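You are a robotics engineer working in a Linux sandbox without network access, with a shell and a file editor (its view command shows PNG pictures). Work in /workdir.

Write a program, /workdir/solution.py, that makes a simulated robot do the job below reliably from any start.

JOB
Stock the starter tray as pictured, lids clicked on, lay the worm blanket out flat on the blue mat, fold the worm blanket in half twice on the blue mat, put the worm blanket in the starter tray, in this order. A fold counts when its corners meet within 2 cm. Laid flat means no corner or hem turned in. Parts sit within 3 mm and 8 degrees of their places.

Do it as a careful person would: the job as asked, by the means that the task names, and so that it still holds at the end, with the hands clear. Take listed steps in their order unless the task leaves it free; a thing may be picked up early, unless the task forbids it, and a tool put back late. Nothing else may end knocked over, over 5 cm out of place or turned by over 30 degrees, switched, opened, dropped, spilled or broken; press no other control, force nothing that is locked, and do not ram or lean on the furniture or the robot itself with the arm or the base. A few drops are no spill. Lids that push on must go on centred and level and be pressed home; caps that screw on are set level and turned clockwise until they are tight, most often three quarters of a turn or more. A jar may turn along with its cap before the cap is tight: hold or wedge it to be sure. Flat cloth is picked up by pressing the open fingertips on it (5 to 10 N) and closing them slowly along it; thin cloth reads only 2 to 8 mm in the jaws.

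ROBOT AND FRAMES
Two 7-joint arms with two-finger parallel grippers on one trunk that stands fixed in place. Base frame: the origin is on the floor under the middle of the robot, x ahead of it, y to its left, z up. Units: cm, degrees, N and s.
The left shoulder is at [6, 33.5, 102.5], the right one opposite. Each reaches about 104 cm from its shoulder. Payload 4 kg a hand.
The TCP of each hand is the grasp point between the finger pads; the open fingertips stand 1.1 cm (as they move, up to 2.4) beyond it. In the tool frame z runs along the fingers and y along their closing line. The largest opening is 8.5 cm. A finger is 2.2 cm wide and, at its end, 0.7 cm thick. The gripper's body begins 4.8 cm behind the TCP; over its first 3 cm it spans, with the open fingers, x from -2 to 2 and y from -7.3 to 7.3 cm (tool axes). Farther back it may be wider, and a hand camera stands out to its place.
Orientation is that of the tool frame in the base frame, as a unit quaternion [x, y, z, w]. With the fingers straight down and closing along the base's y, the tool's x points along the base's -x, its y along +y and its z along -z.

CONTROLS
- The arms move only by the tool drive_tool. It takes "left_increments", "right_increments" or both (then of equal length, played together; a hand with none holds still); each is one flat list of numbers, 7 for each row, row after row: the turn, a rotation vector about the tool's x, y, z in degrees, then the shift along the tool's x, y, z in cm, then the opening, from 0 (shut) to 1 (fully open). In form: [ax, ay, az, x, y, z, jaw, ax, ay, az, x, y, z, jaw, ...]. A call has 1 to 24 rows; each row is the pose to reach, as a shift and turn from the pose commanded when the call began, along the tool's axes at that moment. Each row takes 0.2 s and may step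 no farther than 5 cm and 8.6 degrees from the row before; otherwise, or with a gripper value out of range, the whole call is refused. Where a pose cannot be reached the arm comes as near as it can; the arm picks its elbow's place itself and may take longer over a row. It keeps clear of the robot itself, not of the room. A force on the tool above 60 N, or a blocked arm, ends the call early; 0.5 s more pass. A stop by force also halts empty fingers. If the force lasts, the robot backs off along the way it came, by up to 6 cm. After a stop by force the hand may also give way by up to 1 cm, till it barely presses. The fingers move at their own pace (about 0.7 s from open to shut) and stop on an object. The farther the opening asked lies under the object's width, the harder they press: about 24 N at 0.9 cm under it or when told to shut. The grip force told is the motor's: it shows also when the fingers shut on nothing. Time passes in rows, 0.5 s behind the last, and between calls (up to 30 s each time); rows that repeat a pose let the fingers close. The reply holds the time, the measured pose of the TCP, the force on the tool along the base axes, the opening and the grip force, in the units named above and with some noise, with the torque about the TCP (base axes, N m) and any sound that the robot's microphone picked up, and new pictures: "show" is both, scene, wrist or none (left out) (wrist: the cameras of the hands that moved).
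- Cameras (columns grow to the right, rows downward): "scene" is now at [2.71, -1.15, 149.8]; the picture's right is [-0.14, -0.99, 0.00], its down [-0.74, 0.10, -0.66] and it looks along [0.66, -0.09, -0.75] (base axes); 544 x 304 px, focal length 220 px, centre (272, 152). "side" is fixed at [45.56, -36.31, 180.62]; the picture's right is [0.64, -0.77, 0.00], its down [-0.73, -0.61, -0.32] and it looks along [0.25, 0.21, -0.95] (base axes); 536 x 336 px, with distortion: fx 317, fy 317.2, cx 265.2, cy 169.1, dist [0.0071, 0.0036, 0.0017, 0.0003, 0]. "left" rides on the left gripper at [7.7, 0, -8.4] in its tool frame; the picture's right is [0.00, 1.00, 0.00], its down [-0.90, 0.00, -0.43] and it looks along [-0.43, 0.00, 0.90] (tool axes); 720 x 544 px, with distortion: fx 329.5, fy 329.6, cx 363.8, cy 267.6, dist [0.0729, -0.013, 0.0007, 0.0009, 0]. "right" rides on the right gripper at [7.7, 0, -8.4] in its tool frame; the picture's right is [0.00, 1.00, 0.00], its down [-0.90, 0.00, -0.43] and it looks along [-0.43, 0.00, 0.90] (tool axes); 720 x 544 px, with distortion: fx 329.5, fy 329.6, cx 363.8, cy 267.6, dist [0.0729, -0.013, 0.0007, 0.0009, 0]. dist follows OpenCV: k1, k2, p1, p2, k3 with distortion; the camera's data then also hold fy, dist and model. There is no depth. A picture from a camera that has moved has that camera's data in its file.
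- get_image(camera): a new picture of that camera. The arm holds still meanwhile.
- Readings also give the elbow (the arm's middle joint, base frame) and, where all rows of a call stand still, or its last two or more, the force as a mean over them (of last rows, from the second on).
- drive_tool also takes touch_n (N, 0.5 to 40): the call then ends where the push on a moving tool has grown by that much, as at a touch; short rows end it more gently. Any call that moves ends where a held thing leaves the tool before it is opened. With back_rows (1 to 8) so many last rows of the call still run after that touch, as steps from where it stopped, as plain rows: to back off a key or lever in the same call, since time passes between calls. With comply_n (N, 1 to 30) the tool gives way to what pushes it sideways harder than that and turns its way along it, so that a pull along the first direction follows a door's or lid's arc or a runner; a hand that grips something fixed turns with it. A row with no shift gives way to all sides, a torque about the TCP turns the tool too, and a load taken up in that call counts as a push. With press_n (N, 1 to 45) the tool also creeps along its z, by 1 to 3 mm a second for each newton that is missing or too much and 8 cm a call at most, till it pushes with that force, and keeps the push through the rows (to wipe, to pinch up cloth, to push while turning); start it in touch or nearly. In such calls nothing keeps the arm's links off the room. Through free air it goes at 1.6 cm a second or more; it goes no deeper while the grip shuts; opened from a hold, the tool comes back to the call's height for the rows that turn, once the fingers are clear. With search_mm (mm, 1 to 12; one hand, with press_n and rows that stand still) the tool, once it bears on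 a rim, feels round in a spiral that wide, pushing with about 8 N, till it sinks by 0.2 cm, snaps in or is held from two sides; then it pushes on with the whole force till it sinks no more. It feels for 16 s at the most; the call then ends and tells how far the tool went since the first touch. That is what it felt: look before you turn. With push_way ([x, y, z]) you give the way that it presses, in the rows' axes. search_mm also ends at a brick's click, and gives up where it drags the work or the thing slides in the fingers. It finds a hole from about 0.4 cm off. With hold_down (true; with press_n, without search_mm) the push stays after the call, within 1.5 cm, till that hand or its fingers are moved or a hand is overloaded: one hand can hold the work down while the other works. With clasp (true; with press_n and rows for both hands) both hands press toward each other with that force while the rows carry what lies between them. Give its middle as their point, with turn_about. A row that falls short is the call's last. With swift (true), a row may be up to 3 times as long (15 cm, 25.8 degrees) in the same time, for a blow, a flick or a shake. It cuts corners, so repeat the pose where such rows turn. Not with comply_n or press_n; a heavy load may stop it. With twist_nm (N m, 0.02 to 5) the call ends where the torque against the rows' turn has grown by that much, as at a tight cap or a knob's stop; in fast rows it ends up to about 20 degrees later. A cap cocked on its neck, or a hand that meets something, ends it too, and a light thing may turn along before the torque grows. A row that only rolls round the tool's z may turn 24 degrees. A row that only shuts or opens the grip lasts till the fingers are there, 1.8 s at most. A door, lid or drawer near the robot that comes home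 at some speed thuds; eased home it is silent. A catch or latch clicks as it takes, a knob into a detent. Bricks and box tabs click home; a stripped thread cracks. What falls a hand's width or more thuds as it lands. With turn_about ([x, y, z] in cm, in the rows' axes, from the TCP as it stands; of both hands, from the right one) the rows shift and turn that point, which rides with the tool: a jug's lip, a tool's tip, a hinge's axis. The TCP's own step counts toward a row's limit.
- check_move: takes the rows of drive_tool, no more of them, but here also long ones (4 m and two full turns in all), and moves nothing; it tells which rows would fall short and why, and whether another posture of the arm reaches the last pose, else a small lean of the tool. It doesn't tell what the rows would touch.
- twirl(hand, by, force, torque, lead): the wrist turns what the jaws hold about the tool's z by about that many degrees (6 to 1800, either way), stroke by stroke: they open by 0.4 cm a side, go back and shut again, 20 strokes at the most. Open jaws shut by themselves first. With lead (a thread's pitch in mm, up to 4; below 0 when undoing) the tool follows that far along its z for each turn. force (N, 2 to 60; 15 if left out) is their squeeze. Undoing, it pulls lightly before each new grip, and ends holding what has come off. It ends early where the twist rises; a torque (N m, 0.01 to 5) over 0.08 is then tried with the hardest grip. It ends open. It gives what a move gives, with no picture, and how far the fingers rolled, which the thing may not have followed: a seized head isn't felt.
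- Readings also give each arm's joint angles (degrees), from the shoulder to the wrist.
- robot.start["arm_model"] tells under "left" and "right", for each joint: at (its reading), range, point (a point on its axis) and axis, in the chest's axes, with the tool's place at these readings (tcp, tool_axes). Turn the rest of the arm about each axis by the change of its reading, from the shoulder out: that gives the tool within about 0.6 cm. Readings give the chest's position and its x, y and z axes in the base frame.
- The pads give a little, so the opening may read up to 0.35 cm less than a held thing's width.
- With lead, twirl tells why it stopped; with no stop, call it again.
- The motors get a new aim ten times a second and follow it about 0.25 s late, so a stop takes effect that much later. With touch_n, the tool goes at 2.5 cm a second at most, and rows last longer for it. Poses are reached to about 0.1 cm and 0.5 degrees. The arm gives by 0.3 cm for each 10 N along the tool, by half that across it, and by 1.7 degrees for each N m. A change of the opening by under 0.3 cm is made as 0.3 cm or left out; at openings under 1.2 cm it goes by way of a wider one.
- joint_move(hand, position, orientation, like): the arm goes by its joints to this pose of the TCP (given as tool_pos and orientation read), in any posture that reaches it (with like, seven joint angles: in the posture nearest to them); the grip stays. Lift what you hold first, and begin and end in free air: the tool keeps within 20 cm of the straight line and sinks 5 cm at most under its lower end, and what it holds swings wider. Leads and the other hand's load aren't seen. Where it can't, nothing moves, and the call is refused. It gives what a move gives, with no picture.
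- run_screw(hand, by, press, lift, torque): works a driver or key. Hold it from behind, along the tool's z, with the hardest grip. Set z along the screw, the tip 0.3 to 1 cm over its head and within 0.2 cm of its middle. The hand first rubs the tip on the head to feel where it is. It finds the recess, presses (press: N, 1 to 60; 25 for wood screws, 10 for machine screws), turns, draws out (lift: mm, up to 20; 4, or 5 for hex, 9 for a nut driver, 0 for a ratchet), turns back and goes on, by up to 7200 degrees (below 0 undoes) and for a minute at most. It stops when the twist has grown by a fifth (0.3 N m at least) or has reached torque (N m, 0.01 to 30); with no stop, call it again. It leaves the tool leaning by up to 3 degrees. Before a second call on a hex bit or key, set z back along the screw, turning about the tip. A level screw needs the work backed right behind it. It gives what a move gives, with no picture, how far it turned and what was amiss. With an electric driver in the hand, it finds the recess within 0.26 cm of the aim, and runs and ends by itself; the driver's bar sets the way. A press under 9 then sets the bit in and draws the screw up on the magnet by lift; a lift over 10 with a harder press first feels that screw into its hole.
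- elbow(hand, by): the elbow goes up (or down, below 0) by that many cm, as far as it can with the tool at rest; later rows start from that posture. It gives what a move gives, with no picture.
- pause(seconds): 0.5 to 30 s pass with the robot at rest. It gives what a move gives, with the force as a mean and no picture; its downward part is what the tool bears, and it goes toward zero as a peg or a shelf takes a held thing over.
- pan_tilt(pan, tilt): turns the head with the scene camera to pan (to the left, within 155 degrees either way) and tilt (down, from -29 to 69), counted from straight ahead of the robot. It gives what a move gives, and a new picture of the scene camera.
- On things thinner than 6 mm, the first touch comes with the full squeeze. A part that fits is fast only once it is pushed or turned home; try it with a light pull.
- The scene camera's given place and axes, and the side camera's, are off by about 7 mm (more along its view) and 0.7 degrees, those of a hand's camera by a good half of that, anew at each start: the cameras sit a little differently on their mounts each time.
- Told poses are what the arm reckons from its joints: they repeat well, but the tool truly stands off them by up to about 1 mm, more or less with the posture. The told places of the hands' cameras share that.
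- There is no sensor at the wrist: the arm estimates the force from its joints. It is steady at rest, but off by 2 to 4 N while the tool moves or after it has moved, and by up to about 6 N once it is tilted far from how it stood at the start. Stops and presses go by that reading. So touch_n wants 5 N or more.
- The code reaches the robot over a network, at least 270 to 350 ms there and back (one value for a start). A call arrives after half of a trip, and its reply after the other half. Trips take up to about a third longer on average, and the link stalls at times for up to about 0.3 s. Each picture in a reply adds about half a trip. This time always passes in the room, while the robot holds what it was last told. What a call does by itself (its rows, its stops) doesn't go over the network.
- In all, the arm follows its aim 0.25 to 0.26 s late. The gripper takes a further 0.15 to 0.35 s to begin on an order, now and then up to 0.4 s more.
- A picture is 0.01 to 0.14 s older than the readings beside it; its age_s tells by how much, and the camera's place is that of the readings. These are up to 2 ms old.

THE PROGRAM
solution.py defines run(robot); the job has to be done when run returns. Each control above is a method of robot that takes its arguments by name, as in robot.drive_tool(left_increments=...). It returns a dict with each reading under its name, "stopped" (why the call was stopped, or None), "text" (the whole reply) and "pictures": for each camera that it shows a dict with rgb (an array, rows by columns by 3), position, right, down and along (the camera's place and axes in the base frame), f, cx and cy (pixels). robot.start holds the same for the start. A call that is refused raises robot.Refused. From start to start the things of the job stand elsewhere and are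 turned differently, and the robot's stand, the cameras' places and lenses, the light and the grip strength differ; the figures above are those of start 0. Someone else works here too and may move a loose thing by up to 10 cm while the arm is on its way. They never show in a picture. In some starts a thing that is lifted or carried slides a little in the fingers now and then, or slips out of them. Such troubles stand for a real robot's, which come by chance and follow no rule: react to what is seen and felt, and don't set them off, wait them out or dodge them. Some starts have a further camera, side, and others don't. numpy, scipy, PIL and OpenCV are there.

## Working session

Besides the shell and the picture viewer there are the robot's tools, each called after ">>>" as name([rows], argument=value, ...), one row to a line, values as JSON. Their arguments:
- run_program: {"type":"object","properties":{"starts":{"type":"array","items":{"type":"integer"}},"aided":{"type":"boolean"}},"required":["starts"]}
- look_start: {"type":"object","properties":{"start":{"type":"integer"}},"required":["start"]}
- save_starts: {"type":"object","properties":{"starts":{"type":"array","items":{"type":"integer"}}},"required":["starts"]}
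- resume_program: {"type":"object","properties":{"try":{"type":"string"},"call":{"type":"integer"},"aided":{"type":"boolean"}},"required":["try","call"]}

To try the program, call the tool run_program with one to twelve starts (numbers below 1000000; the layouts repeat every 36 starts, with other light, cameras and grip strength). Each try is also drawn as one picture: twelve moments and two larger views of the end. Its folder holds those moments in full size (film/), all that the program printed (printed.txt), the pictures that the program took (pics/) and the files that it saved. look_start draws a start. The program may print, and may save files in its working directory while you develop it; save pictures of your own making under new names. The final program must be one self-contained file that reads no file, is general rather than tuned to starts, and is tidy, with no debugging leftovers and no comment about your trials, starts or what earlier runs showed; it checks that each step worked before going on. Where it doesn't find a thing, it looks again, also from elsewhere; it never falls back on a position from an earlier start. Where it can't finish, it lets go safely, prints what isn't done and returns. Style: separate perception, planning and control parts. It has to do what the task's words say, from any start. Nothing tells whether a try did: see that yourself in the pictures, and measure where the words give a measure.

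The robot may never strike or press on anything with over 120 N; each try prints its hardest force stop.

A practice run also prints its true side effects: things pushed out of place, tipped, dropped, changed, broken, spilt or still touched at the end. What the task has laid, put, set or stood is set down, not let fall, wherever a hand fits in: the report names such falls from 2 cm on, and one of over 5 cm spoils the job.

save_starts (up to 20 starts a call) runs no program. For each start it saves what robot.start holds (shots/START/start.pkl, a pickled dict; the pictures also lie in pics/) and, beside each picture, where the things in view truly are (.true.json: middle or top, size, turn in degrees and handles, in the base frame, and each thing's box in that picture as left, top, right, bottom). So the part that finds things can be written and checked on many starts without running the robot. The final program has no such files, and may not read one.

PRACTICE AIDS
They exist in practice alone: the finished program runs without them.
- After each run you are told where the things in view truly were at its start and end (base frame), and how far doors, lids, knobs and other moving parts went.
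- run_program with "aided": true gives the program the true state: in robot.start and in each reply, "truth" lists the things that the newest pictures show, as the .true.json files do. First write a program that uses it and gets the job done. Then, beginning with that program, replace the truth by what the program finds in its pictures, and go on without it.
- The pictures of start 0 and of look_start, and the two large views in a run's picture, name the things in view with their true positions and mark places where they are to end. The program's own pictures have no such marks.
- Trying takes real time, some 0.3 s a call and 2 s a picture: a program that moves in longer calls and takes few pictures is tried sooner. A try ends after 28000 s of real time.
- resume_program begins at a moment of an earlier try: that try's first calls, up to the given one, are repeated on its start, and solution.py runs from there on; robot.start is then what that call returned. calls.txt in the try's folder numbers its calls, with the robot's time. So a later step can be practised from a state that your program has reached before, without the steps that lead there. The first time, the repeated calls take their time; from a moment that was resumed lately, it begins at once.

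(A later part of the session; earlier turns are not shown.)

>>> run_program(starts=[0,1,2,3,4,5,6,7,8,9,10,11], aided=true)

```text
start 0: the program ran to its end; ended at 1561 s after 665 calls; force stops 0; side effects: blanket is still touched; picture: runs/024_start0/film.png
truly, at the start (base frame, cm): green feed jar middle [62.9, -15.8, 76.7], turned -85.0 degrees; blue grit jar middle [63.0, -23.9, 76.7], turned -110.0 degrees; red lime jar middle [62.4, -34.8, 76.7], turned -53.0 degrees; worm tea bottle middle [55.7, -34.5, 78.2], turned 18.0 degrees; green jar lid middle [56.0, -26.8, 74.7], turned -94.0 degrees; blue jar lid middle [58.3, -41.3, 74.7], turned -87.0 degrees; red jar lid middle [56.0, -19.4, 74.7], turned -64.0 degrees; yellow bottle cap middle [57.1, -13.7, 74.8], turned -80.0 degrees; worm blanket middle [67.0, 6.8, 76.3], its own corners [[65.1, 10.3, 74.3], [60.9, -3.6, 75.1], [66.4, 13.2, 79.0], [67.2, 19.8, 74.3]], 23% lying open; blue mat top [71.5, 9.5, 74.2], turned -90.0 degrees; starter tray top [78.0, -26.3, 74.4], turned -90.0 degrees; red bug viewer middle [57.5, 36.0, 76.0], turned -90.0 degrees; yellow bug viewer middle [57.5, 44.5, 76.0], turned -90.0 degrees; green t-shirt middle [76.2, 41.9, 76.6], its own corners (two of the hem, then the upper outer ends) [[78.0, 41.1, 74.1], [74.6, 47.0, 74.1], [72.4, 50.6, 74.5], [82.8, 34.6, 74.1]], the middle of its top edge [76.2, 53.4, 74.1], 23% lying open; starter tray middle [78.0, -29.5, 75.5], turned -90.0 degrees
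truly, at the end (base frame, cm): green feed jar middle [85.6, -42.8, 77.1], turned -98.0 degrees; blue grit jar middle [80.6, -42.8, 77.1], turned -119.0 degrees; red lime jar middle [75.4, -42.8, 77.1], turned -52.0 degrees; worm tea bottle middle [70.4, -42.8, 78.6], turned 17.0 degrees; green jar lid middle [85.6, -42.8, 79.7], turned -83.0 degrees; blue jar lid middle [80.6, -42.8, 79.7], turned -76.0 degrees; red jar lid middle [75.4, -42.8, 79.7], turned -89.0 degrees; yellow bottle cap middle [70.4, -42.8, 82.7], turned -102.0 degrees; worm blanket middle [68.1, 5.3, 74.5], its own corners [[81.6, 13.7, 74.3], [81.5, 13.6, 75.8], [54.7, 14.5, 74.3], [54.5, 14.1, 74.3]], 51% lying open; blue mat top [71.5, 9.5, 74.2], turned -90.0 degrees; starter tray top [78.0, -26.3, 74.4], turned -90.0 degrees; red bug viewer middle [57.5, 36.0, 76.0], turned -90.0 degrees; green t-shirt middle [76.2, 41.9, 76.6], its own corners (two of the hem, then the upper outer ends) [[78.0, 41.1, 74.1], [74.6, 47.0, 74.1], [72.4, 50.6, 74.5], [82.8, 34.6, 74.1]], the middle of its top edge [76.2, 53.4, 74.1], 23% lying open; starter tray middle [78.0, -29.5, 75.5], turned -90.0 degrees; yellow bug viewer middle [57.5, 44.5, 76.0], turned -90.0 degrees; starter kit leaflet middle [103.4, -29.5, 87.3], turned -90.0 degrees
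CRASH SystemError: out of time

start 1: the program ran to its end; ended at 1623 s after 660 calls; force stops 0; side effects: blanket is still touched; picture: runs/024_start1/film.png
truly, at the start (base frame, cm): green feed jar middle [56.2, -21.9, 76.7], turned 167.0 degrees; blue grit jar middle [62.6, -31.5, 76.7], turned -56.0 degrees; red lime jar middle [53.0, -36.0, 76.7], turned 114.0 degrees; worm tea bottle middle [59.9, -38.9, 78.2], turned -172.0 degrees; green jar lid middle [54.7, -29.5, 74.7], turned -78.0 degrees; blue jar lid middle [54.6, -45.9, 74.7], turned 143.0 degrees; red jar lid middle [62.3, -16.9, 74.7], turned -1.0 degrees; yellow bottle cap middle [54.4, -16.1, 74.8], turned 33.0 degrees; worm blanket middle [73.8, 14.2, 76.2], its own corners [[71.5, 17.3, 74.3], [68.8, 3.6, 76.8], [74.2, 19.9, 77.4], [75.2, 27.4, 74.3]], 25% lying open; blue mat top [71.5, 9.5, 74.2], turned -90.0 degrees; starter tray top [78.0, -26.3, 74.4], turned -90.0 degrees; starter tray middle [78.0, -29.5, 75.5], turned -90.0 degrees; red bug viewer middle [57.5, 36.0, 76.0], turned -90.0 degrees
truly, at the end (base frame, cm): green feed jar middle [85.6, -42.7, 77.1], turned 153.0 degrees; blue grit jar middle [80.7, -42.8, 77.1], turned -89.0 degrees; red lime jar middle [75.4, -42.8, 77.1], turned 120.0 degrees; worm tea bottle middle [70.3, -42.8, 78.6], turned -167.0 degrees; green jar lid middle [85.6, -42.7, 79.7], turned -81.0 degrees; blue jar lid middle [80.7, -42.8, 79.7], turned 159.0 degrees; red jar lid middle [75.4, -42.8, 79.7], turned -15.0 degrees; yellow bottle cap middle [70.3, -42.8, 82.7], turned 14.0 degrees; worm blanket middle [74.8, 8.3, 83.8], its own corners [[83.3, 26.3, 74.7], [79.6, -10.0, 74.3], [69.3, -8.2, 94.0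], [70.3, 24.3, 92.8]], 43% lying open; blue mat top [71.5, 9.5, 74.2], turned -90.0 degrees; starter tray top [78.0, -26.3, 74.4], turned -90.0 degrees; red bug viewer middle [57.5, 36.0, 76.0], turned -90.0 degrees; green t-shirt middle [76.2, 41.9, 76.6], its own corners (two of the hem, then the upper outer ends) [[78.0, 41.1, 74.1], [74.6, 47.0, 74.1], [72.4, 50.6, 74.5], [82.8, 34.6, 74.1]], the middle of its top edge [76.2, 53.4, 74.1], 23% lying open; yellow bug viewer middle [57.5, 44.5, 76.0], turned -90.0 degrees; starter tray middle [78.1, -29.5, 75.5], turned -90.0 degrees; starter kit leaflet middle [101.0, -26.4, 87.3], turned -93.0 degrees
CRASH SystemError: out of time

start 2: the program ran to its end; ended at 1418 s after 581 calls; force stops 0; side effects: blanket is still touched; picture: runs/024_start2/film.png
truly, at the start (base frame, cm): green feed jar middle [62.5, -16.5, 76.7], turned -84.0 degrees; blue grit jar middle [61.1, -29.1, 76.7], turned -111.0 degrees; red lime jar middle [61.3, -35.8, 76.7], turned -116.0 degrees; worm tea bottle middle [60.8, -43.6, 78.2], turned -37.0 degrees; green jar lid middle [54.6, -27.0, 74.7], turned 87.0 degrees; blue jar lid middle [53.8, -37.4, 74.7], turned 82.0 degrees; red jar lid middle [55.7, -20.3, 74.7], turned -159.0 degrees; yellow bottle cap middle [51.6, -10.4, 74.8], turned -30.0 degrees; worm blanket middle [70.2, 10.4, 76.2], its own corners [[70.4, 14.2, 74.3], [62.2, 1.4, 75.8], [74.7, 15.4, 77.3], [77.6, 21.6, 74.3]], 23% lying open; blue mat top [71.5, 9.5, 74.2], turned -90.0 degrees; starter tray top [78.0, -26.3, 74.4], turned -90.0 degrees; red bug viewer middle [57.5, 36.0, 76.0], turned -90.0 degrees; starter tray middle [78.0, -29.5, 75.5], turned -90.0 degrees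; yellow bug viewer middle [57.5, 44.5, 76.0], turned -90.0 degrees; green t-shirt middle [76.2, 41.9, 76.6], its own corners (two of the hem, then the upper outer ends) [[78.0, 41.1, 74.1], [74.6, 47.0, 74.1], [72.4, 50.6, 74.5], [82.8, 34.6, 74.1]], the middle of its top edge [76.2, 53.4, 74.1], 23% lying open
truly, at the end (base frame, cm): green feed jar middle [85.8, -42.8, 77.1], turned -99.0 degrees; blue grit jar middle [80.7, -42.8, 77.1], turned -86.0 degrees; red lime jar middle [75.6, -42.9, 77.1], turned -86.0 degrees; worm tea bottle middle [70.5, -42.8, 78.6], turned -28.0 degrees; green jar lid middle [85.8, -42.8, 79.7], turned 78.0 degrees; blue jar lid middle [80.7, -42.8, 79.7], turned 87.0 degrees; red jar lid middle [75.6, -42.9, 79.7], turned -173.0 degrees; yellow bottle cap middle [70.5, -42.8, 82.7], turned -57.0 degrees; worm blanket middle [62.3, 24.0, 81.3], its own corners [[62.5, 12.3, 74.3], [62.3, 21.3, 75.6], [65.9, 21.2, 82.2], [64.7, 21.4, 74.3]], 15% lying open; blue mat top [71.5, 9.5, 74.2], turned -90.0 degrees; starter tray top [78.1, -26.3, 74.4], turned -90.0 degrees; red bug viewer middle [57.5, 36.0, 76.0], turned -90.0 degrees; yellow bug viewer middle [57.5, 44.5, 76.0], turned -90.0 degrees; green t-shirt middle [76.2, 41.9, 76.6], its own corners (two of the hem, then the upper outer ends) [[78.0, 41.1, 74.1], [74.6, 47.0, 74.1], [72.4, 50.6, 74.5], [82.8, 34.6, 74.1]], the middle of its top edge [76.2, 53.4, 74.1], 23% lying open; starter tray middle [78.1, -29.5, 75.5], turned -90.0 degrees
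CRASH SystemError: out of time

start 3: the program ran to its end; ended at 1425 s after 585 calls; force stops 0; side effects: blanket is still touched; picture: runs/024_start3/film.png
truly, at the start (base frame, cm): green feed jar middle [63.0, -21.7, 76.7], turned -83.0 degrees; blue grit jar middle [62.4, -29.8, 76.7], turned -148.0 degrees; red lime jar middle [61.0, -38.6, 76.7], turned -44.0 degrees; worm tea bottle middle [59.6, -46.3, 78.2], turned -117.0 degrees; green jar lid middle [55.5, -30.8, 74.7], turned -100.0 degrees; blue jar lid middle [54.8, -37.8, 74.7], turned -176.0 degrees; red jar lid middle [55.0, -17.9, 74.7], turned -80.0 degrees; yellow bottle cap middle [52.2, -12.2, 74.8], turned 44.0 degrees; worm blanket middle [70.3, 7.3, 76.4], its own corners [[70.7, 11.7, 74.4], [61.2, -0.3, 74.5], [76.3, 12.4, 77.2], [79.4, 17.7, 74.3]], 23% lying open; blue mat top [71.5, 9.5, 74.2], turned -90.0 degrees; starter tray top [78.0, -26.3, 74.4], turned -90.0 degrees; red bug viewer middle [57.5, 36.0, 76.0], turned -90.0 degrees
truly, at the end (base frame, cm): green feed jar middle [85.7, -42.8, 77.1], turned -93.0 degrees; blue grit jar middle [80.7, -42.9, 77.1], turned -151.0 degrees; red lime jar middle [75.5, -42.8, 77.1], turned -11.0 degrees; worm tea bottle middle [70.4, -42.9, 78.6], turned -101.0 degrees; green jar lid middle [85.7, -42.8, 79.7], turned -104.0 degrees; blue jar lid middle [80.7, -42.9, 79.7], turned -167.0 degrees; red jar lid middle [75.5, -42.8, 79.7], turned -103.0 degrees; yellow bottle cap middle [70.4, -42.9, 82.7], turned 20.0 degrees; worm blanket middle [70.1, 8.7, 74.5], its own corners [[83.5, -8.7, 75.7], [83.7, 25.4, 74.8], [56.5, 26.0, 75.0], [56.5, -8.0, 74.5]], 91% lying open; blue mat top [71.5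, 9.5, 74.2], turned -90.0 degrees; starter tray top [78.0, -26.3, 74.4], turned -90.0 degrees; red bug viewer middle [57.5, 36.0, 76.0], turned -90.0 degrees; green t-shirt middle [76.2, 41.9, 76.6], its own corners (two of the hem, then the upper outer ends) [[78.0, 41.1, 74.1], [74.6, 47.0, 74.1], [72.4, 50.6, 74.5], [82.8, 34.6, 74.1]], the middle of its top edge [76.2, 53.4, 74.1], 23% lying open; yellow bug viewer middle [57.5, 44.5, 76.0], turned -90.0 degrees; starter tray middle [78.0, -29.5, 75.5], turned -90.0 degrees; starter kit leaflet middle [101.3, -28.0, 87.3], turned -92.0 degrees
CRASH SystemError: out of time

start 4: the program ran to its end; ended at 1526 s after 634 calls; force stops 0; side effects: blanket is still touched; picture: runs/024_start4/film.png
truly, at the start (base frame, cm): green feed jar middle [57.4, -19.1, 76.7], turned 126.0 degrees; blue grit jar middle [62.6, -27.2, 76.7], turned -95.0 degrees; red lime jar middle [63.6, -33.0, 76.7], turned -85.0 degrees; worm tea bottle middle [60.3, -38.9, 78.2], turned -88.0 degrees; green jar lid middle [55.0, -26.6, 74.7], turned -89.0 degrees; blue jar lid middle [53.9, -37.4, 74.7], turned -128.0 degrees; red jar lid middle [61.7, -1.0, 74.9], turned -102.0 degrees; yellow bottle cap middle [56.3, -43.7, 74.8], turned 88.0 degrees; worm blanket middle [72.6, 7.7, 76.2], its own corners [[70.7, 10.3, 74.4], [70.2, -5.5, 74.9], [70.4, 14.7, 78.8], [73.8, 18.9, 75.0]], 22% lying open; blue mat top [71.5, 9.5, 74.2], turned -90.0 degrees; starter tray top [78.0, -26.3, 74.4], turned -90.0 degrees; starter tray middle [78.0, -29.5, 75.5], turned -90.0 degrees; red bug viewer middle [57.5, 36.0, 76.0], turned -90.0 degrees
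truly, at the end (base frame, cm): green feed jar middle [85.7, -42.8, 77.1], turned 108.0 degrees; blue grit jar middle [80.7, -42.8, 77.1], turned -60.0 degrees; red lime jar middle [75.5, -42.8, 77.1], turned -111.0 degrees; worm tea bottle middle [70.4, -42.9, 78.6], turned -81.0 degrees; green jar lid middle [85.7, -42.8, 79.7], turned -102.0 degrees; blue jar lid middle [80.7, -42.8, 79.7], turned -124.0 degrees; red jar lid middle [75.5, -42.8, 79.7], turned -133.0 degrees; yellow bottle cap middle [70.4, -42.9, 82.7], turned 100.0 degrees; worm blanket middle [65.8, 7.4, 91.9], its own corners [[66.0, 14.6, 79.2], [66.3, -15.4, 97.8], [69.7, 0.6, 78.0], [65.4, 27.6, 96.1]], 21% lying open; blue mat top [71.5, 9.5, 74.2], turned -90.0 degrees; starter tray top [78.0, -26.3, 74.4], turned -90.0 degrees; red bug viewer middle [57.5, 36.0, 76.0], turned -90.0 degrees; green t-shirt middle [76.2, 41.9, 76.6], its own corners (two of the hem, then the upper outer ends) [[78.0, 41.1, 74.1], [74.6, 47.0, 74.1], [72.4, 50.6, 74.5], [82.8, 34.6, 74.1]], the middle of its top edge [76.2, 53.4, 74.1], 23% lying open; yellow bug viewer middle [57.5, 44.5, 76.0], turned -90.0 degrees; starter tray middle [78.0, -29.5, 75.5], turned -90.0 degrees; starter kit leaflet middle [103.4, -29.5, 87.3], turned -90.0 degrees
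CRASH SystemError: out of time

start 5: the program ran to its end; ended at 1486 s after 584 calls; force stops 0; side effects: blanket is still touched; picture: runs/024_start5/film.png
truly, at the start (base frame, cm): green feed jar middle [63.0, -18.2, 76.7], turned -120.0 degrees; blue grit jar middle [63.9, -26.7, 76.7], turned -91.0 degrees; red lime jar middle [59.2, -34.1, 76.7], turned -101.0 degrees; worm tea bottle middle [62.4, -42.0, 78.2], turned 149.0 degrees; green jar lid middle [54.8, -27.6, 74.7], turned 39.0 degrees; blue jar lid middle [54.6, -42.8, 74.7], turned -114.0 degrees; red jar lid middle [55.1, -20.7, 74.7], turned -87.0 degrees; yellow bottle cap middle [51.9, -8.2, 74.8], turned 26.0 degrees; worm blanket middle [75.8, 4.3, 76.2], its own corners [[76.3, 8.3, 74.3], [65.9, -3.1, 74.5], [74.9, 6.1, 79.2], [85.8, 14.8, 74.3]], 23% lying open; blue mat top [71.5, 9.5, 74.2], turned -90.0 degrees; starter tray top [78.0, -26.3, 74.4], turned -90.0 degrees; starter tray middle [78.0, -29.5, 75.5], turned -90.0 degrees; red bug viewer middle [57.5, 36.0, 76.0], turned -90.0 degrees; yellow bug viewer middle [57.5, 44.5, 76.0], turned -90.0 degrees
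truly, at the end (base frame, cm): green feed jar middle [85.6, -42.8, 77.1], turned -131.0 degrees; blue grit jar middle [80.6, -42.8, 77.1], turned -96.0 degrees; red lime jar middle [75.5, -42.8, 77.1], turned -103.0 degrees; worm tea bottle middle [70.4, -42.8, 78.6], turned 158.0 degrees; green jar lid middle [85.6, -42.8, 79.7], turned 35.0 degrees; blue jar lid middle [80.6, -42.8, 79.7], turned -104.0 degrees; red jar lid middle [75.5, -42.8, 79.7], turned -103.0 degrees; yellow bottle cap middle [70.4, -42.8, 82.7], turned -8.0 degrees; worm blanket middle [60.5, 3.9, 75.1], its own corners [[70.3, -4.5, 75.5], [57.9, 23.8, 74.3], [74.2, 13.8, 76.3], [56.4, -16.0, 75.2]], 47% lying open; blue mat top [71.5, 9.5, 74.2], turned -90.0 degrees; starter tray top [78.0, -26.3, 74.4], turned -90.0 degrees; red bug viewer middle [57.5, 36.0, 76.0], turned -90.0 degrees; starter tray middle [78.0, -29.5, 75.5], turned -90.0 degrees; green t-shirt middle [76.2, 41.9, 76.6], its own corners (two of the hem, then the upper outer ends) [[78.0, 41.1, 74.1], [74.6, 47.0, 74.1], [72.4, 50.6, 74.5], [82.8, 34.6, 74.1]], the middle of its top edge [76.2, 53.4, 74.1], 23% lying open; yellow bug viewer middle [57.5, 44.5, 76.0], turned -90.0 degrees
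CRASH SystemError: out of time

start 6: the program ran to its end; ended at 1536 s after 611 calls; force stops 0; side effects: blanket is still touched; picture: runs/024_start6/film.png
truly, at the start (base frame, cm): green feed jar middle [62.9, -19.2, 76.7], turned -175.0 degrees; blue grit jar middle [62.0, -26.2, 76.7], turned -94.0 degrees; red lime jar middle [62.8, -37.0, 76.7], turned -96.0 degrees; worm tea bottle middle [55.0, -36.7, 78.2], turned -155.0 degrees; green jar lid middle [55.6, -28.7, 74.7], turned -174.0 degrees; blue jar lid middle [61.3, -43.8, 74.7], turned 157.0 degrees; red jar lid middle [55.0, -19.0, 74.7], turned -75.0 degrees; yellow bottle cap middle [54.1, -13.1, 74.8], turned -90.0 degrees; worm blanket middle [67.9, 9.2, 76.1], its own corners [[66.6, 12.9, 74.3], [64.6, -2.0, 74.3], [63.5, 12.7, 78.4], [71.4, 23.0, 74.3]], 23% lying open; blue mat top [71.5, 9.5, 74.2], turned -90.0 degrees; starter tray top [78.0, -26.3, 74.4], turned -90.0 degrees; red bug viewer middle [57.5, 36.0, 76.0], turned -90.0 degrees
truly, at the end (base frame, cm): green feed jar middle [85.8, -42.8, 77.1], turned -180.0 degrees; blue grit jar middle [80.6, -42.7, 77.1], turned -100.0 degrees; red lime jar middle [75.5, -42.9, 77.1], turned -90.0 degrees; worm tea bottle middle [70.5, -42.8, 78.6], turned -148.0 degrees; green jar lid middle [85.8, -42.8, 79.7], turned -179.0 degrees; blue jar lid middle [80.6, -42.7, 79.7], turned 167.0 degrees; red jar lid middle [75.5, -42.9, 79.7], turned -114.0 degrees; yellow bottle cap middle [70.5, -42.8, 82.7], turned -112.0 degrees; worm blanket middle [61.7, 6.1, 74.9], its own corners [[56.6, -16.9, 77.6], [73.7, 12.0, 74.3], [53.4, 27.7, 75.0], [74.6, -1.2, 76.1]], 48% lying open; blue mat top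 [71.5, 9.5, 74.2], turned -90.0 degrees; starter tray top [78.0, -26.3, 74.4], turned -90.0 degrees; red bug viewer middle [57.5, 36.0, 76.0], turned -90.0 degrees; yellow bug viewer middle [57.5, 44.5, 76.0], turned -90.0 degrees; starter tray middle [78.0, -29.5, 75.5], turned -90.0 degrees; green t-shirt middle [76.2, 41.9, 76.6], its own corners (two of the hem, then the upper outer ends) [[78.0, 41.1, 74.1], [74.6, 47.0, 74.1], [72.4, 50.6, 74.5], [82.8, 34.6, 74.1]], the middle of its top edge [76.2, 53.4, 74.1], 23% lying open; starter kit leaflet middle [101.1, -23.1, 87.3], turned -91.0 degrees
CRASH SystemError: out of time

start 7: the program ran to its end; ended at 1546 s after 633 calls; force stops 0; side effects: blanket is still touched; picture: runs/024_start7/film.png
truly, at the start (base frame, cm): green feed jar middle [51.9, 3.8, 76.8], turned 10.0 degrees; blue grit jar middle [62.5, -28.3, 76.7], turned -92.0 degrees; red lime jar middle [52.9, -41.4, 76.7], turned -14.0 degrees; worm tea bottle middle [59.5, -43.9, 78.2], turned 139.0 degrees; green jar lid middle [56.1, -25.9, 74.7], turned -76.0 degrees; blue jar lid middle [61.3, -35.7, 74.7], turned -133.0 degrees; red jar lid middle [62.5, -18.5, 74.7], turned 130.0 degrees; yellow bottle cap middle [55.9, -16.7, 74.8], turned -150.0 degrees; worm blanket middle [75.5, 2.9, 76.1], its own corners [[73.3, 6.1, 74.3], [74.0, -9.1, 74.4], [74.8, 11.3, 76.9], [75.3, 16.7, 74.3]], 24% lying open; blue mat top [71.5, 9.5, 74.2], turned -90.0 degrees; starter tray top [78.0, -26.3, 74.4], turned -90.0 degrees; red bug viewer middle [57.5, 36.0, 76.0], turned -90.0 degrees; starter tray middle [78.0, -29.5, 75.5], turned -90.0 degrees; yellow bug viewer middle [57.5, 44.5, 76.0], turned -90.0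 degrees; green t-shirt middle [76.2, 41.9, 76.6], its own corners (two of the hem, then the upper outer ends) [[78.0, 41.1, 74.1], [74.6, 47.0, 74.1], [72.4, 50.6, 74.5], [82.8, 34.6, 74.1]], the middle of its top edge [76.2, 53.4, 74.1], 23% lying open
truly, at the end (base frame, cm): green feed jar middle [85.4, -43.1, 77.1], turned -28.0 degrees; blue grit jar middle [80.2, -43.1, 77.1], turned -95.0 degrees; red lime jar middle [75.3, -42.9, 77.1], turned -5.0 degrees; worm tea bottle middle [70.2, -43.0, 78.6], turned 152.0 degrees; green jar lid middle [85.4, -43.1, 79.7], turned -81.0 degrees; blue jar lid middle [80.2, -43.1, 79.7], turned -138.0 degrees; red jar lid middle [75.3, -42.9, 79.7], turned 114.0 degrees; yellow bottle cap middle [70.2, -43.0, 82.7], turned -167.0 degrees; worm blanket middle [75.1, 12.7, 74.9], its own corners [[80.9, -9.2, 76.2], [82.8, 26.7, 76.0], [58.8, 28.7, 74.9], [78.3, 15.0, 75.2]], 46% lying open; blue mat top [71.5, 9.5, 74.2], turned -90.0 degrees; starter tray top [77.9, -26.5, 74.4], turned -91.0 degrees; green t-shirt middle [76.2, 41.9, 76.6], its own corners (two of the hem, then the upper outer ends) [[78.0, 41.1, 74.1], [74.6, 47.0, 74.1], [72.4, 50.6, 74.5], [82.8, 34.6, 74.1]], the middle of its top edge [76.2, 53.4, 74.1], 23% lying open; starter tray middle [77.9, -29.7, 75.5], turned -91.0 degrees; red bug viewer middle [57.5, 36.0, 76.0], turned -90.0 degrees; yellow bug viewer middle [57.5, 44.5, 76.0], turned -90.0 degrees; starter kit leaflet middle [102.9, -31.6, 87.3], turned -90.0 degrees
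CRASH SystemError: out of time

start 8: the program ran to its end; ended at 1543 s after 671 calls; force stops 0; side effects: blanket is still touched; picture: runs/024_start8/film.png
truly, at the start (base frame, cm): green feed jar middle [62.5, -38.2, 76.7], turned -13.0 degrees; blue grit jar middle [61.5, -21.0, 76.7], turned 179.0 degrees; red lime jar middle [62.2, -27.9, 76.7], turned -83.0 degrees; worm tea bottle middle [56.2, -42.9, 78.2], turned 32.0 degrees; green jar lid middle [55.9, -27.6, 74.7], turned -90.0 degrees; blue jar lid middle [54.6, -35.2, 74.7], turned -82.0 degrees; red jar lid middle [55.5, -19.4, 74.7], turned 8.0 degrees; yellow bottle cap middle [61.8, -15.5, 74.8], turned -74.0 degrees; worm blanket middle [69.1, 6.5, 76.6], its own corners [[67.1, 10.7, 75.2], [64.0, -2.0, 76.5], [71.3, 10.5, 77.5], [68.9, 20.2, 74.5]], 20% lying open; blue mat top [71.5, 9.5, 74.2], turned -90.0 degrees; starter tray top [78.0, -26.3, 74.4], turned -90.0 degrees; starter tray middle [78.0, -29.5, 75.5], turned -90.0 degrees; red bug viewer middle [57.5, 36.0, 76.0], turned -90.0 degrees
truly, at the end (base frame, cm): green feed jar middle [85.8, -42.8, 77.1], turned -22.0 degrees; blue grit jar middle [80.5, -42.8, 77.1], turned 171.0 degrees; red lime jar middle [75.5, -42.7, 77.1], turned -92.0 degrees; worm tea bottle middle [70.4, -42.8, 78.6], turned 41.0 degrees; green jar lid middle [85.8, -42.8, 79.7], turned -101.0 degrees; blue jar lid middle [80.5, -42.8, 79.7], turned -77.0 degrees; red jar lid middle [75.5, -42.7, 79.7], turned -12.0 degrees; yellow bottle cap middle [70.4, -42.8, 82.7], turned -99.0 degrees; worm blanket middle [60.9, 21.4, 83.8], its own corners [[66.7, 15.4, 74.3], [62.1, 24.5, 102.3], [65.1, 23.0, 80.1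], [59.8, 6.1, 74.3]], 23% lying open; blue mat top [71.5, 9.5, 74.2], turned -90.0 degrees; starter tray top [78.0, -26.3, 74.4], turned -90.0 degrees; red bug viewer middle [57.5, 36.0, 76.0], turned -90.0 degrees; yellow bug viewer middle [57.5, 44.5, 76.0], turned -90.0 degrees; green t-shirt middle [76.2, 41.9, 76.6], its own corners (two of the hem, then the upper outer ends) [[78.0, 41.1, 74.1], [74.6, 47.0, 74.1], [72.4, 50.6, 74.5], [82.8, 34.6, 74.1]], the middle of its top edge [76.2, 53.4, 74.1], 23% lying open; starter tray middle [78.0, -29.5, 75.5], turned -90.0 degrees
CRASH SystemError: out of time

start 9: the program ran to its end; ended at 1399 s after 596 calls; force stops 0; side effects: blanket is still touched; picture: runs/024_start9/film.png
truly, at the start (base frame, cm): green feed jar middle [61.7, -16.5, 76.7], turned -93.0 degrees; blue grit jar middle [61.6, -31.9, 76.7], turned 113.0 degrees; red lime jar middle [60.4, -38.4, 76.7], turned 156.0 degrees; worm tea bottle middle [56.0, -45.2, 78.2], turned 107.0 degrees; green jar lid middle [63.3, -22.9, 74.7], turned -20.0 degrees; blue jar lid middle [53.7, -35.3, 74.7], turned -52.0 degrees; red jar lid middle [55.9, -22.7, 74.7], turned 101.0 degrees; yellow bottle cap middle [56.3, -16.4, 74.8], turned -113.0 degrees; worm blanket middle [69.5, 8.7, 76.3], its own corners [[68.1, 12.4, 74.3], [64.3, -2.2, 74.3], [66.4, 12.8, 80.0], [72.6, 20.5, 74.3]], 23% lying open; blue mat top [71.5, 9.5, 74.2], turned -90.0 degrees; starter tray top [78.0, -26.3, 74.4], turned -90.0 degrees; red bug viewer middle [57.5, 36.0, 76.0], turned -90.0 degrees
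truly, at the end (base frame, cm): green feed jar middle [85.8, -42.8, 77.1], turned -108.0 degrees; blue grit jar middle [80.7, -42.8, 77.1], turned 74.0 degrees; red lime jar middle [75.6, -42.8, 77.1], turned 135.0 degrees; worm tea bottle middle [70.5, -42.9, 78.6], turned 122.0 degrees; green jar lid middle [85.8, -42.8, 79.7], turned -30.0 degrees; blue jar lid middle [80.7, -42.8, 79.7], turned -52.0 degrees; red jar lid middle [75.6, -42.8, 79.7], turned 85.0 degrees; yellow bottle cap middle [70.5, -42.9, 82.7], turned -133.0 degrees; worm blanket middle [77.8, 10.3, 75.0], its own corners [[65.6, 21.2, 76.1], [83.4, -4.9, 74.3], [81.4, -4.4, 76.3], [84.2, 29.6, 74.9]], 44% lying open; blue mat top [71.5, 9.5, 74.2], turned -90.0 degrees; starter tray top [78.1, -26.3, 74.4], turned -90.0 degrees; red bug viewer middle [57.5, 36.0, 76.0], turned -90.0 degrees; green t-shirt middle [76.2, 41.9, 76.6], its own corners (two of the hem, then the upper outer ends) [[78.0, 41.1, 74.1], [74.6, 47.0, 74.1], [72.4, 50.6, 74.5], [82.8, 34.6, 74.1]], the middle of its top edge [76.2, 53.4, 74.1], 23% lying open; starter tray middle [78.1, -29.5, 75.5], turned -90.0 degrees; yellow bug viewer middle [57.5, 44.5, 76.0], turned -90.0 degrees; starter kit leaflet middle [101.0, -28.7, 87.3], turned -89.0 degrees
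CRASH SystemError: out of time

start 10: the program ran to its end; ended at 1584 s after 635 calls; force stops 0; side effects: blanket is still touched; picture: runs/024_start10/film.png
truly, at the start (base frame, cm): green feed jar middle [54.8, -32.1, 76.7], turned 165.0 degrees; blue grit jar middle [60.6, -23.6, 76.7], turned -96.0 degrees; red lime jar middle [62.1, -29.6, 76.7], turned -74.0 degrees; worm tea bottle middle [60.4, -17.6, 78.2], turned -18.0 degrees; green jar lid middle [53.5, -13.5, 74.8], turned -144.0 degrees; blue jar lid middle [61.4, -38.3, 74.7], turned 103.0 degrees; red jar lid middle [53.9, -43.7, 74.7], turned 113.0 degrees; yellow bottle cap middle [53.8, -19.3, 74.8], turned -166.0 degrees; worm blanket middle [74.6, 12.2, 76.3], its own corners [[72.9, 15.4, 74.4], [64.8, 5.0, 76.1], [81.7, 16.3, 75.0], [79.3, 23.1, 74.4]], 25% lying open; blue mat top [71.5, 9.5, 74.2], turned -90.0 degrees; starter tray top [78.0, -26.3, 74.4], turned -90.0 degrees; red bug viewer middle [57.5, 36.0, 76.0], turned -90.0 degrees; yellow bug viewer middle [57.5, 44.5, 76.0], turned -90.0 degrees
truly, at the end (base frame, cm): green feed jar middle [85.7, -42.8, 77.1], turned 161.0 degrees; blue grit jar middle [80.7, -42.8, 77.1], turned -163.0 degrees; red lime jar middle [75.6, -42.8, 77.1], turned -78.0 degrees; worm tea bottle middle [70.5, -42.9, 78.6], turned -34.0 degrees; green jar lid middle [85.7, -42.8, 79.7], turned 169.0 degrees; blue jar lid middle [80.7, -42.8, 79.7], turned 106.0 degrees; red jar lid middle [75.6, -42.8, 79.7], turned 123.0 degrees; yellow bottle cap middle [70.5, -42.9, 82.7], turned 178.0 degrees; worm blanket middle [61.0, 4.4, 75.1], its own corners [[74.3, -4.8, 74.3], [57.3, 27.7, 75.5], [72.9, 12.1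, 76.0], [57.0, -16.6, 74.6]], 52% lying open; blue mat top [71.5, 9.5, 74.2], turned -90.0 degrees; starter tray top [78.0, -26.3, 74.4], turned -90.0 degrees; red bug viewer middle [57.5, 36.0, 76.0], turned -90.0 degrees; yellow bug viewer middle [57.5, 44.5, 76.0], turned -90.0 degrees; green t-shirt middle [76.2, 41.9, 76.6], its own corners (two of the hem, then the upper outer ends) [[78.0, 41.1, 74.1], [74.6, 47.0, 74.1], [72.4, 50.6, 74.5], [82.8, 34.6, 74.1]], the middle of its top edge [76.2, 53.4, 74.1], 23% lying open; starter tray middle [78.0, -29.5, 75.5], turned -90.0 degrees
CRASH SystemError: out of time

start 11: the program ran to its end; ended at 1534 s after 626 calls; force stops 0; side effects: blanket is still touched; picture: runs/024_start11/film.png
truly, at the start (base frame, cm): green feed jar middle [63.0, -16.1, 76.7], turned 33.0 degrees; blue grit jar middle [63.0, -23.6, 76.7], turned -90.0 degrees; red lime jar middle [62.3, -46.4, 76.7], turned 171.0 degrees; worm tea bottle middle [61.3, -31.1, 78.2], turned -154.0 degrees; green jar lid middle [55.0, -34.1, 74.7], turned -104.0 degrees; blue jar lid middle [55.7, -41.2, 74.7], turned 137.0 degrees; red jar lid middle [54.4, -19.5, 74.7], turned -83.0 degrees; yellow bottle cap middle [57.1, -13.3, 74.8], turned -88.0 degrees; worm blanket middle [78.8, 13.9, 76.3], its own corners [[77.4, 17.8, 74.4], [71.9, 3.8, 74.3], [85.1, 19.5, 75.8], [82.3, 25.9, 74.7]], 24% lying open; blue mat top [71.5, 9.5, 74.2], turned -90.0 degrees; starter tray top [78.0, -26.3, 74.4], turned -90.0 degrees; red bug viewer middle [57.5, 36.0, 76.0], turned -90.0 degrees; yellow bug viewer middle [57.5, 44.5, 76.0], turned -90.0 degrees; green t-shirt middle [76.2, 41.9, 76.6], its own corners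 (two of the hem, then the upper outer ends) [[78.0, 41.1, 74.1], [74.6, 47.0, 74.1], [72.4, 50.6, 74.5], [82.8, 34.6, 74.1]], the middle of its top edge [76.2, 53.4, 74.1], 23% lying open; starter tray middle [78.0, -29.5, 75.5], turned -90.0 degrees
truly, at the end (base frame, cm): green feed jar middle [85.7, -42.8, 77.1], turned 18.0 degrees; blue grit jar middle [80.6, -42.9, 77.1], turned -62.0 degrees; red lime jar middle [75.6, -42.8, 77.1], turned -176.0 degrees; worm tea bottle middle [70.3, -42.8, 78.6], turned -154.0 degrees; green jar lid middle [85.7, -42.8, 79.7], turned -103.0 degrees; blue jar lid middle [80.6, -42.9, 79.7], turned 146.0 degrees; red jar lid middle [75.6, -42.8, 79.7], turned -102.0 degrees; yellow bottle cap middle [70.3, -42.8, 82.7], turned -108.0 degrees; worm blanket middle [74.2, 7.6, 74.8], its own corners [[57.7, 20.5, 75.7], [73.3, -12.9, 74.1], [71.1, -5.8, 75.5], [82.5, 27.8, 76.2]], 65% lying open; blue mat top [71.5, 9.5, 74.2], turned -90.0 degrees; starter tray top [78.0, -26.3, 74.4], turned -90.0 degrees; green t-shirt middle [76.2, 41.9, 76.6], its own corners (two of the hem, then the upper outer ends) [[78.0, 41.1, 74.1], [74.6, 47.0, 74.1], [72.4, 50.6, 74.5], [82.8, 34.6, 74.1]], the middle of its top edge [76.2, 53.4, 74.1], 23% lying open; starter tray middle [78.0, -29.5, 75.5], turned -90.0 degrees; red bug viewer middle [57.5, 36.0, 76.0], turned -90.0 degrees; yellow bug viewer middle [57.5, 44.5, 76.0], turned -90.0 degrees; starter kit leaflet middle [102.6, -29.7, 87.3], turned -88.0 degrees
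CRASH SystemError: out of time
```

```bash
cd /workdir; ls runs | tail -30; wc -l src/*.py
```

```text
014_start11
014_start2
014_start3
014_start4
014_start5
014_start6
014_start7
014_start8
014_start9
015_start0
016_start0
017_start0
018_start0
019_start0
020_start0
021_start0
022_start0
023_start0
024_start0
024_start1
024_start10
024_start11
024_start2
024_start3
024_start4
024_start5
024_start6
024_start7
024_start8
024_start9
   72 src/00_head.py
   85 src/10_camera.py
  204 src/20_parts.py
  243 src/30_cloth.py
   97 src/40_plan.py
  256 src/45_plan_cloth.py
  129 src/50_control.py
  234 src/60_stock.py
  359 src/70_blanket.py
   18 src/90_run.py
 1697 total
```

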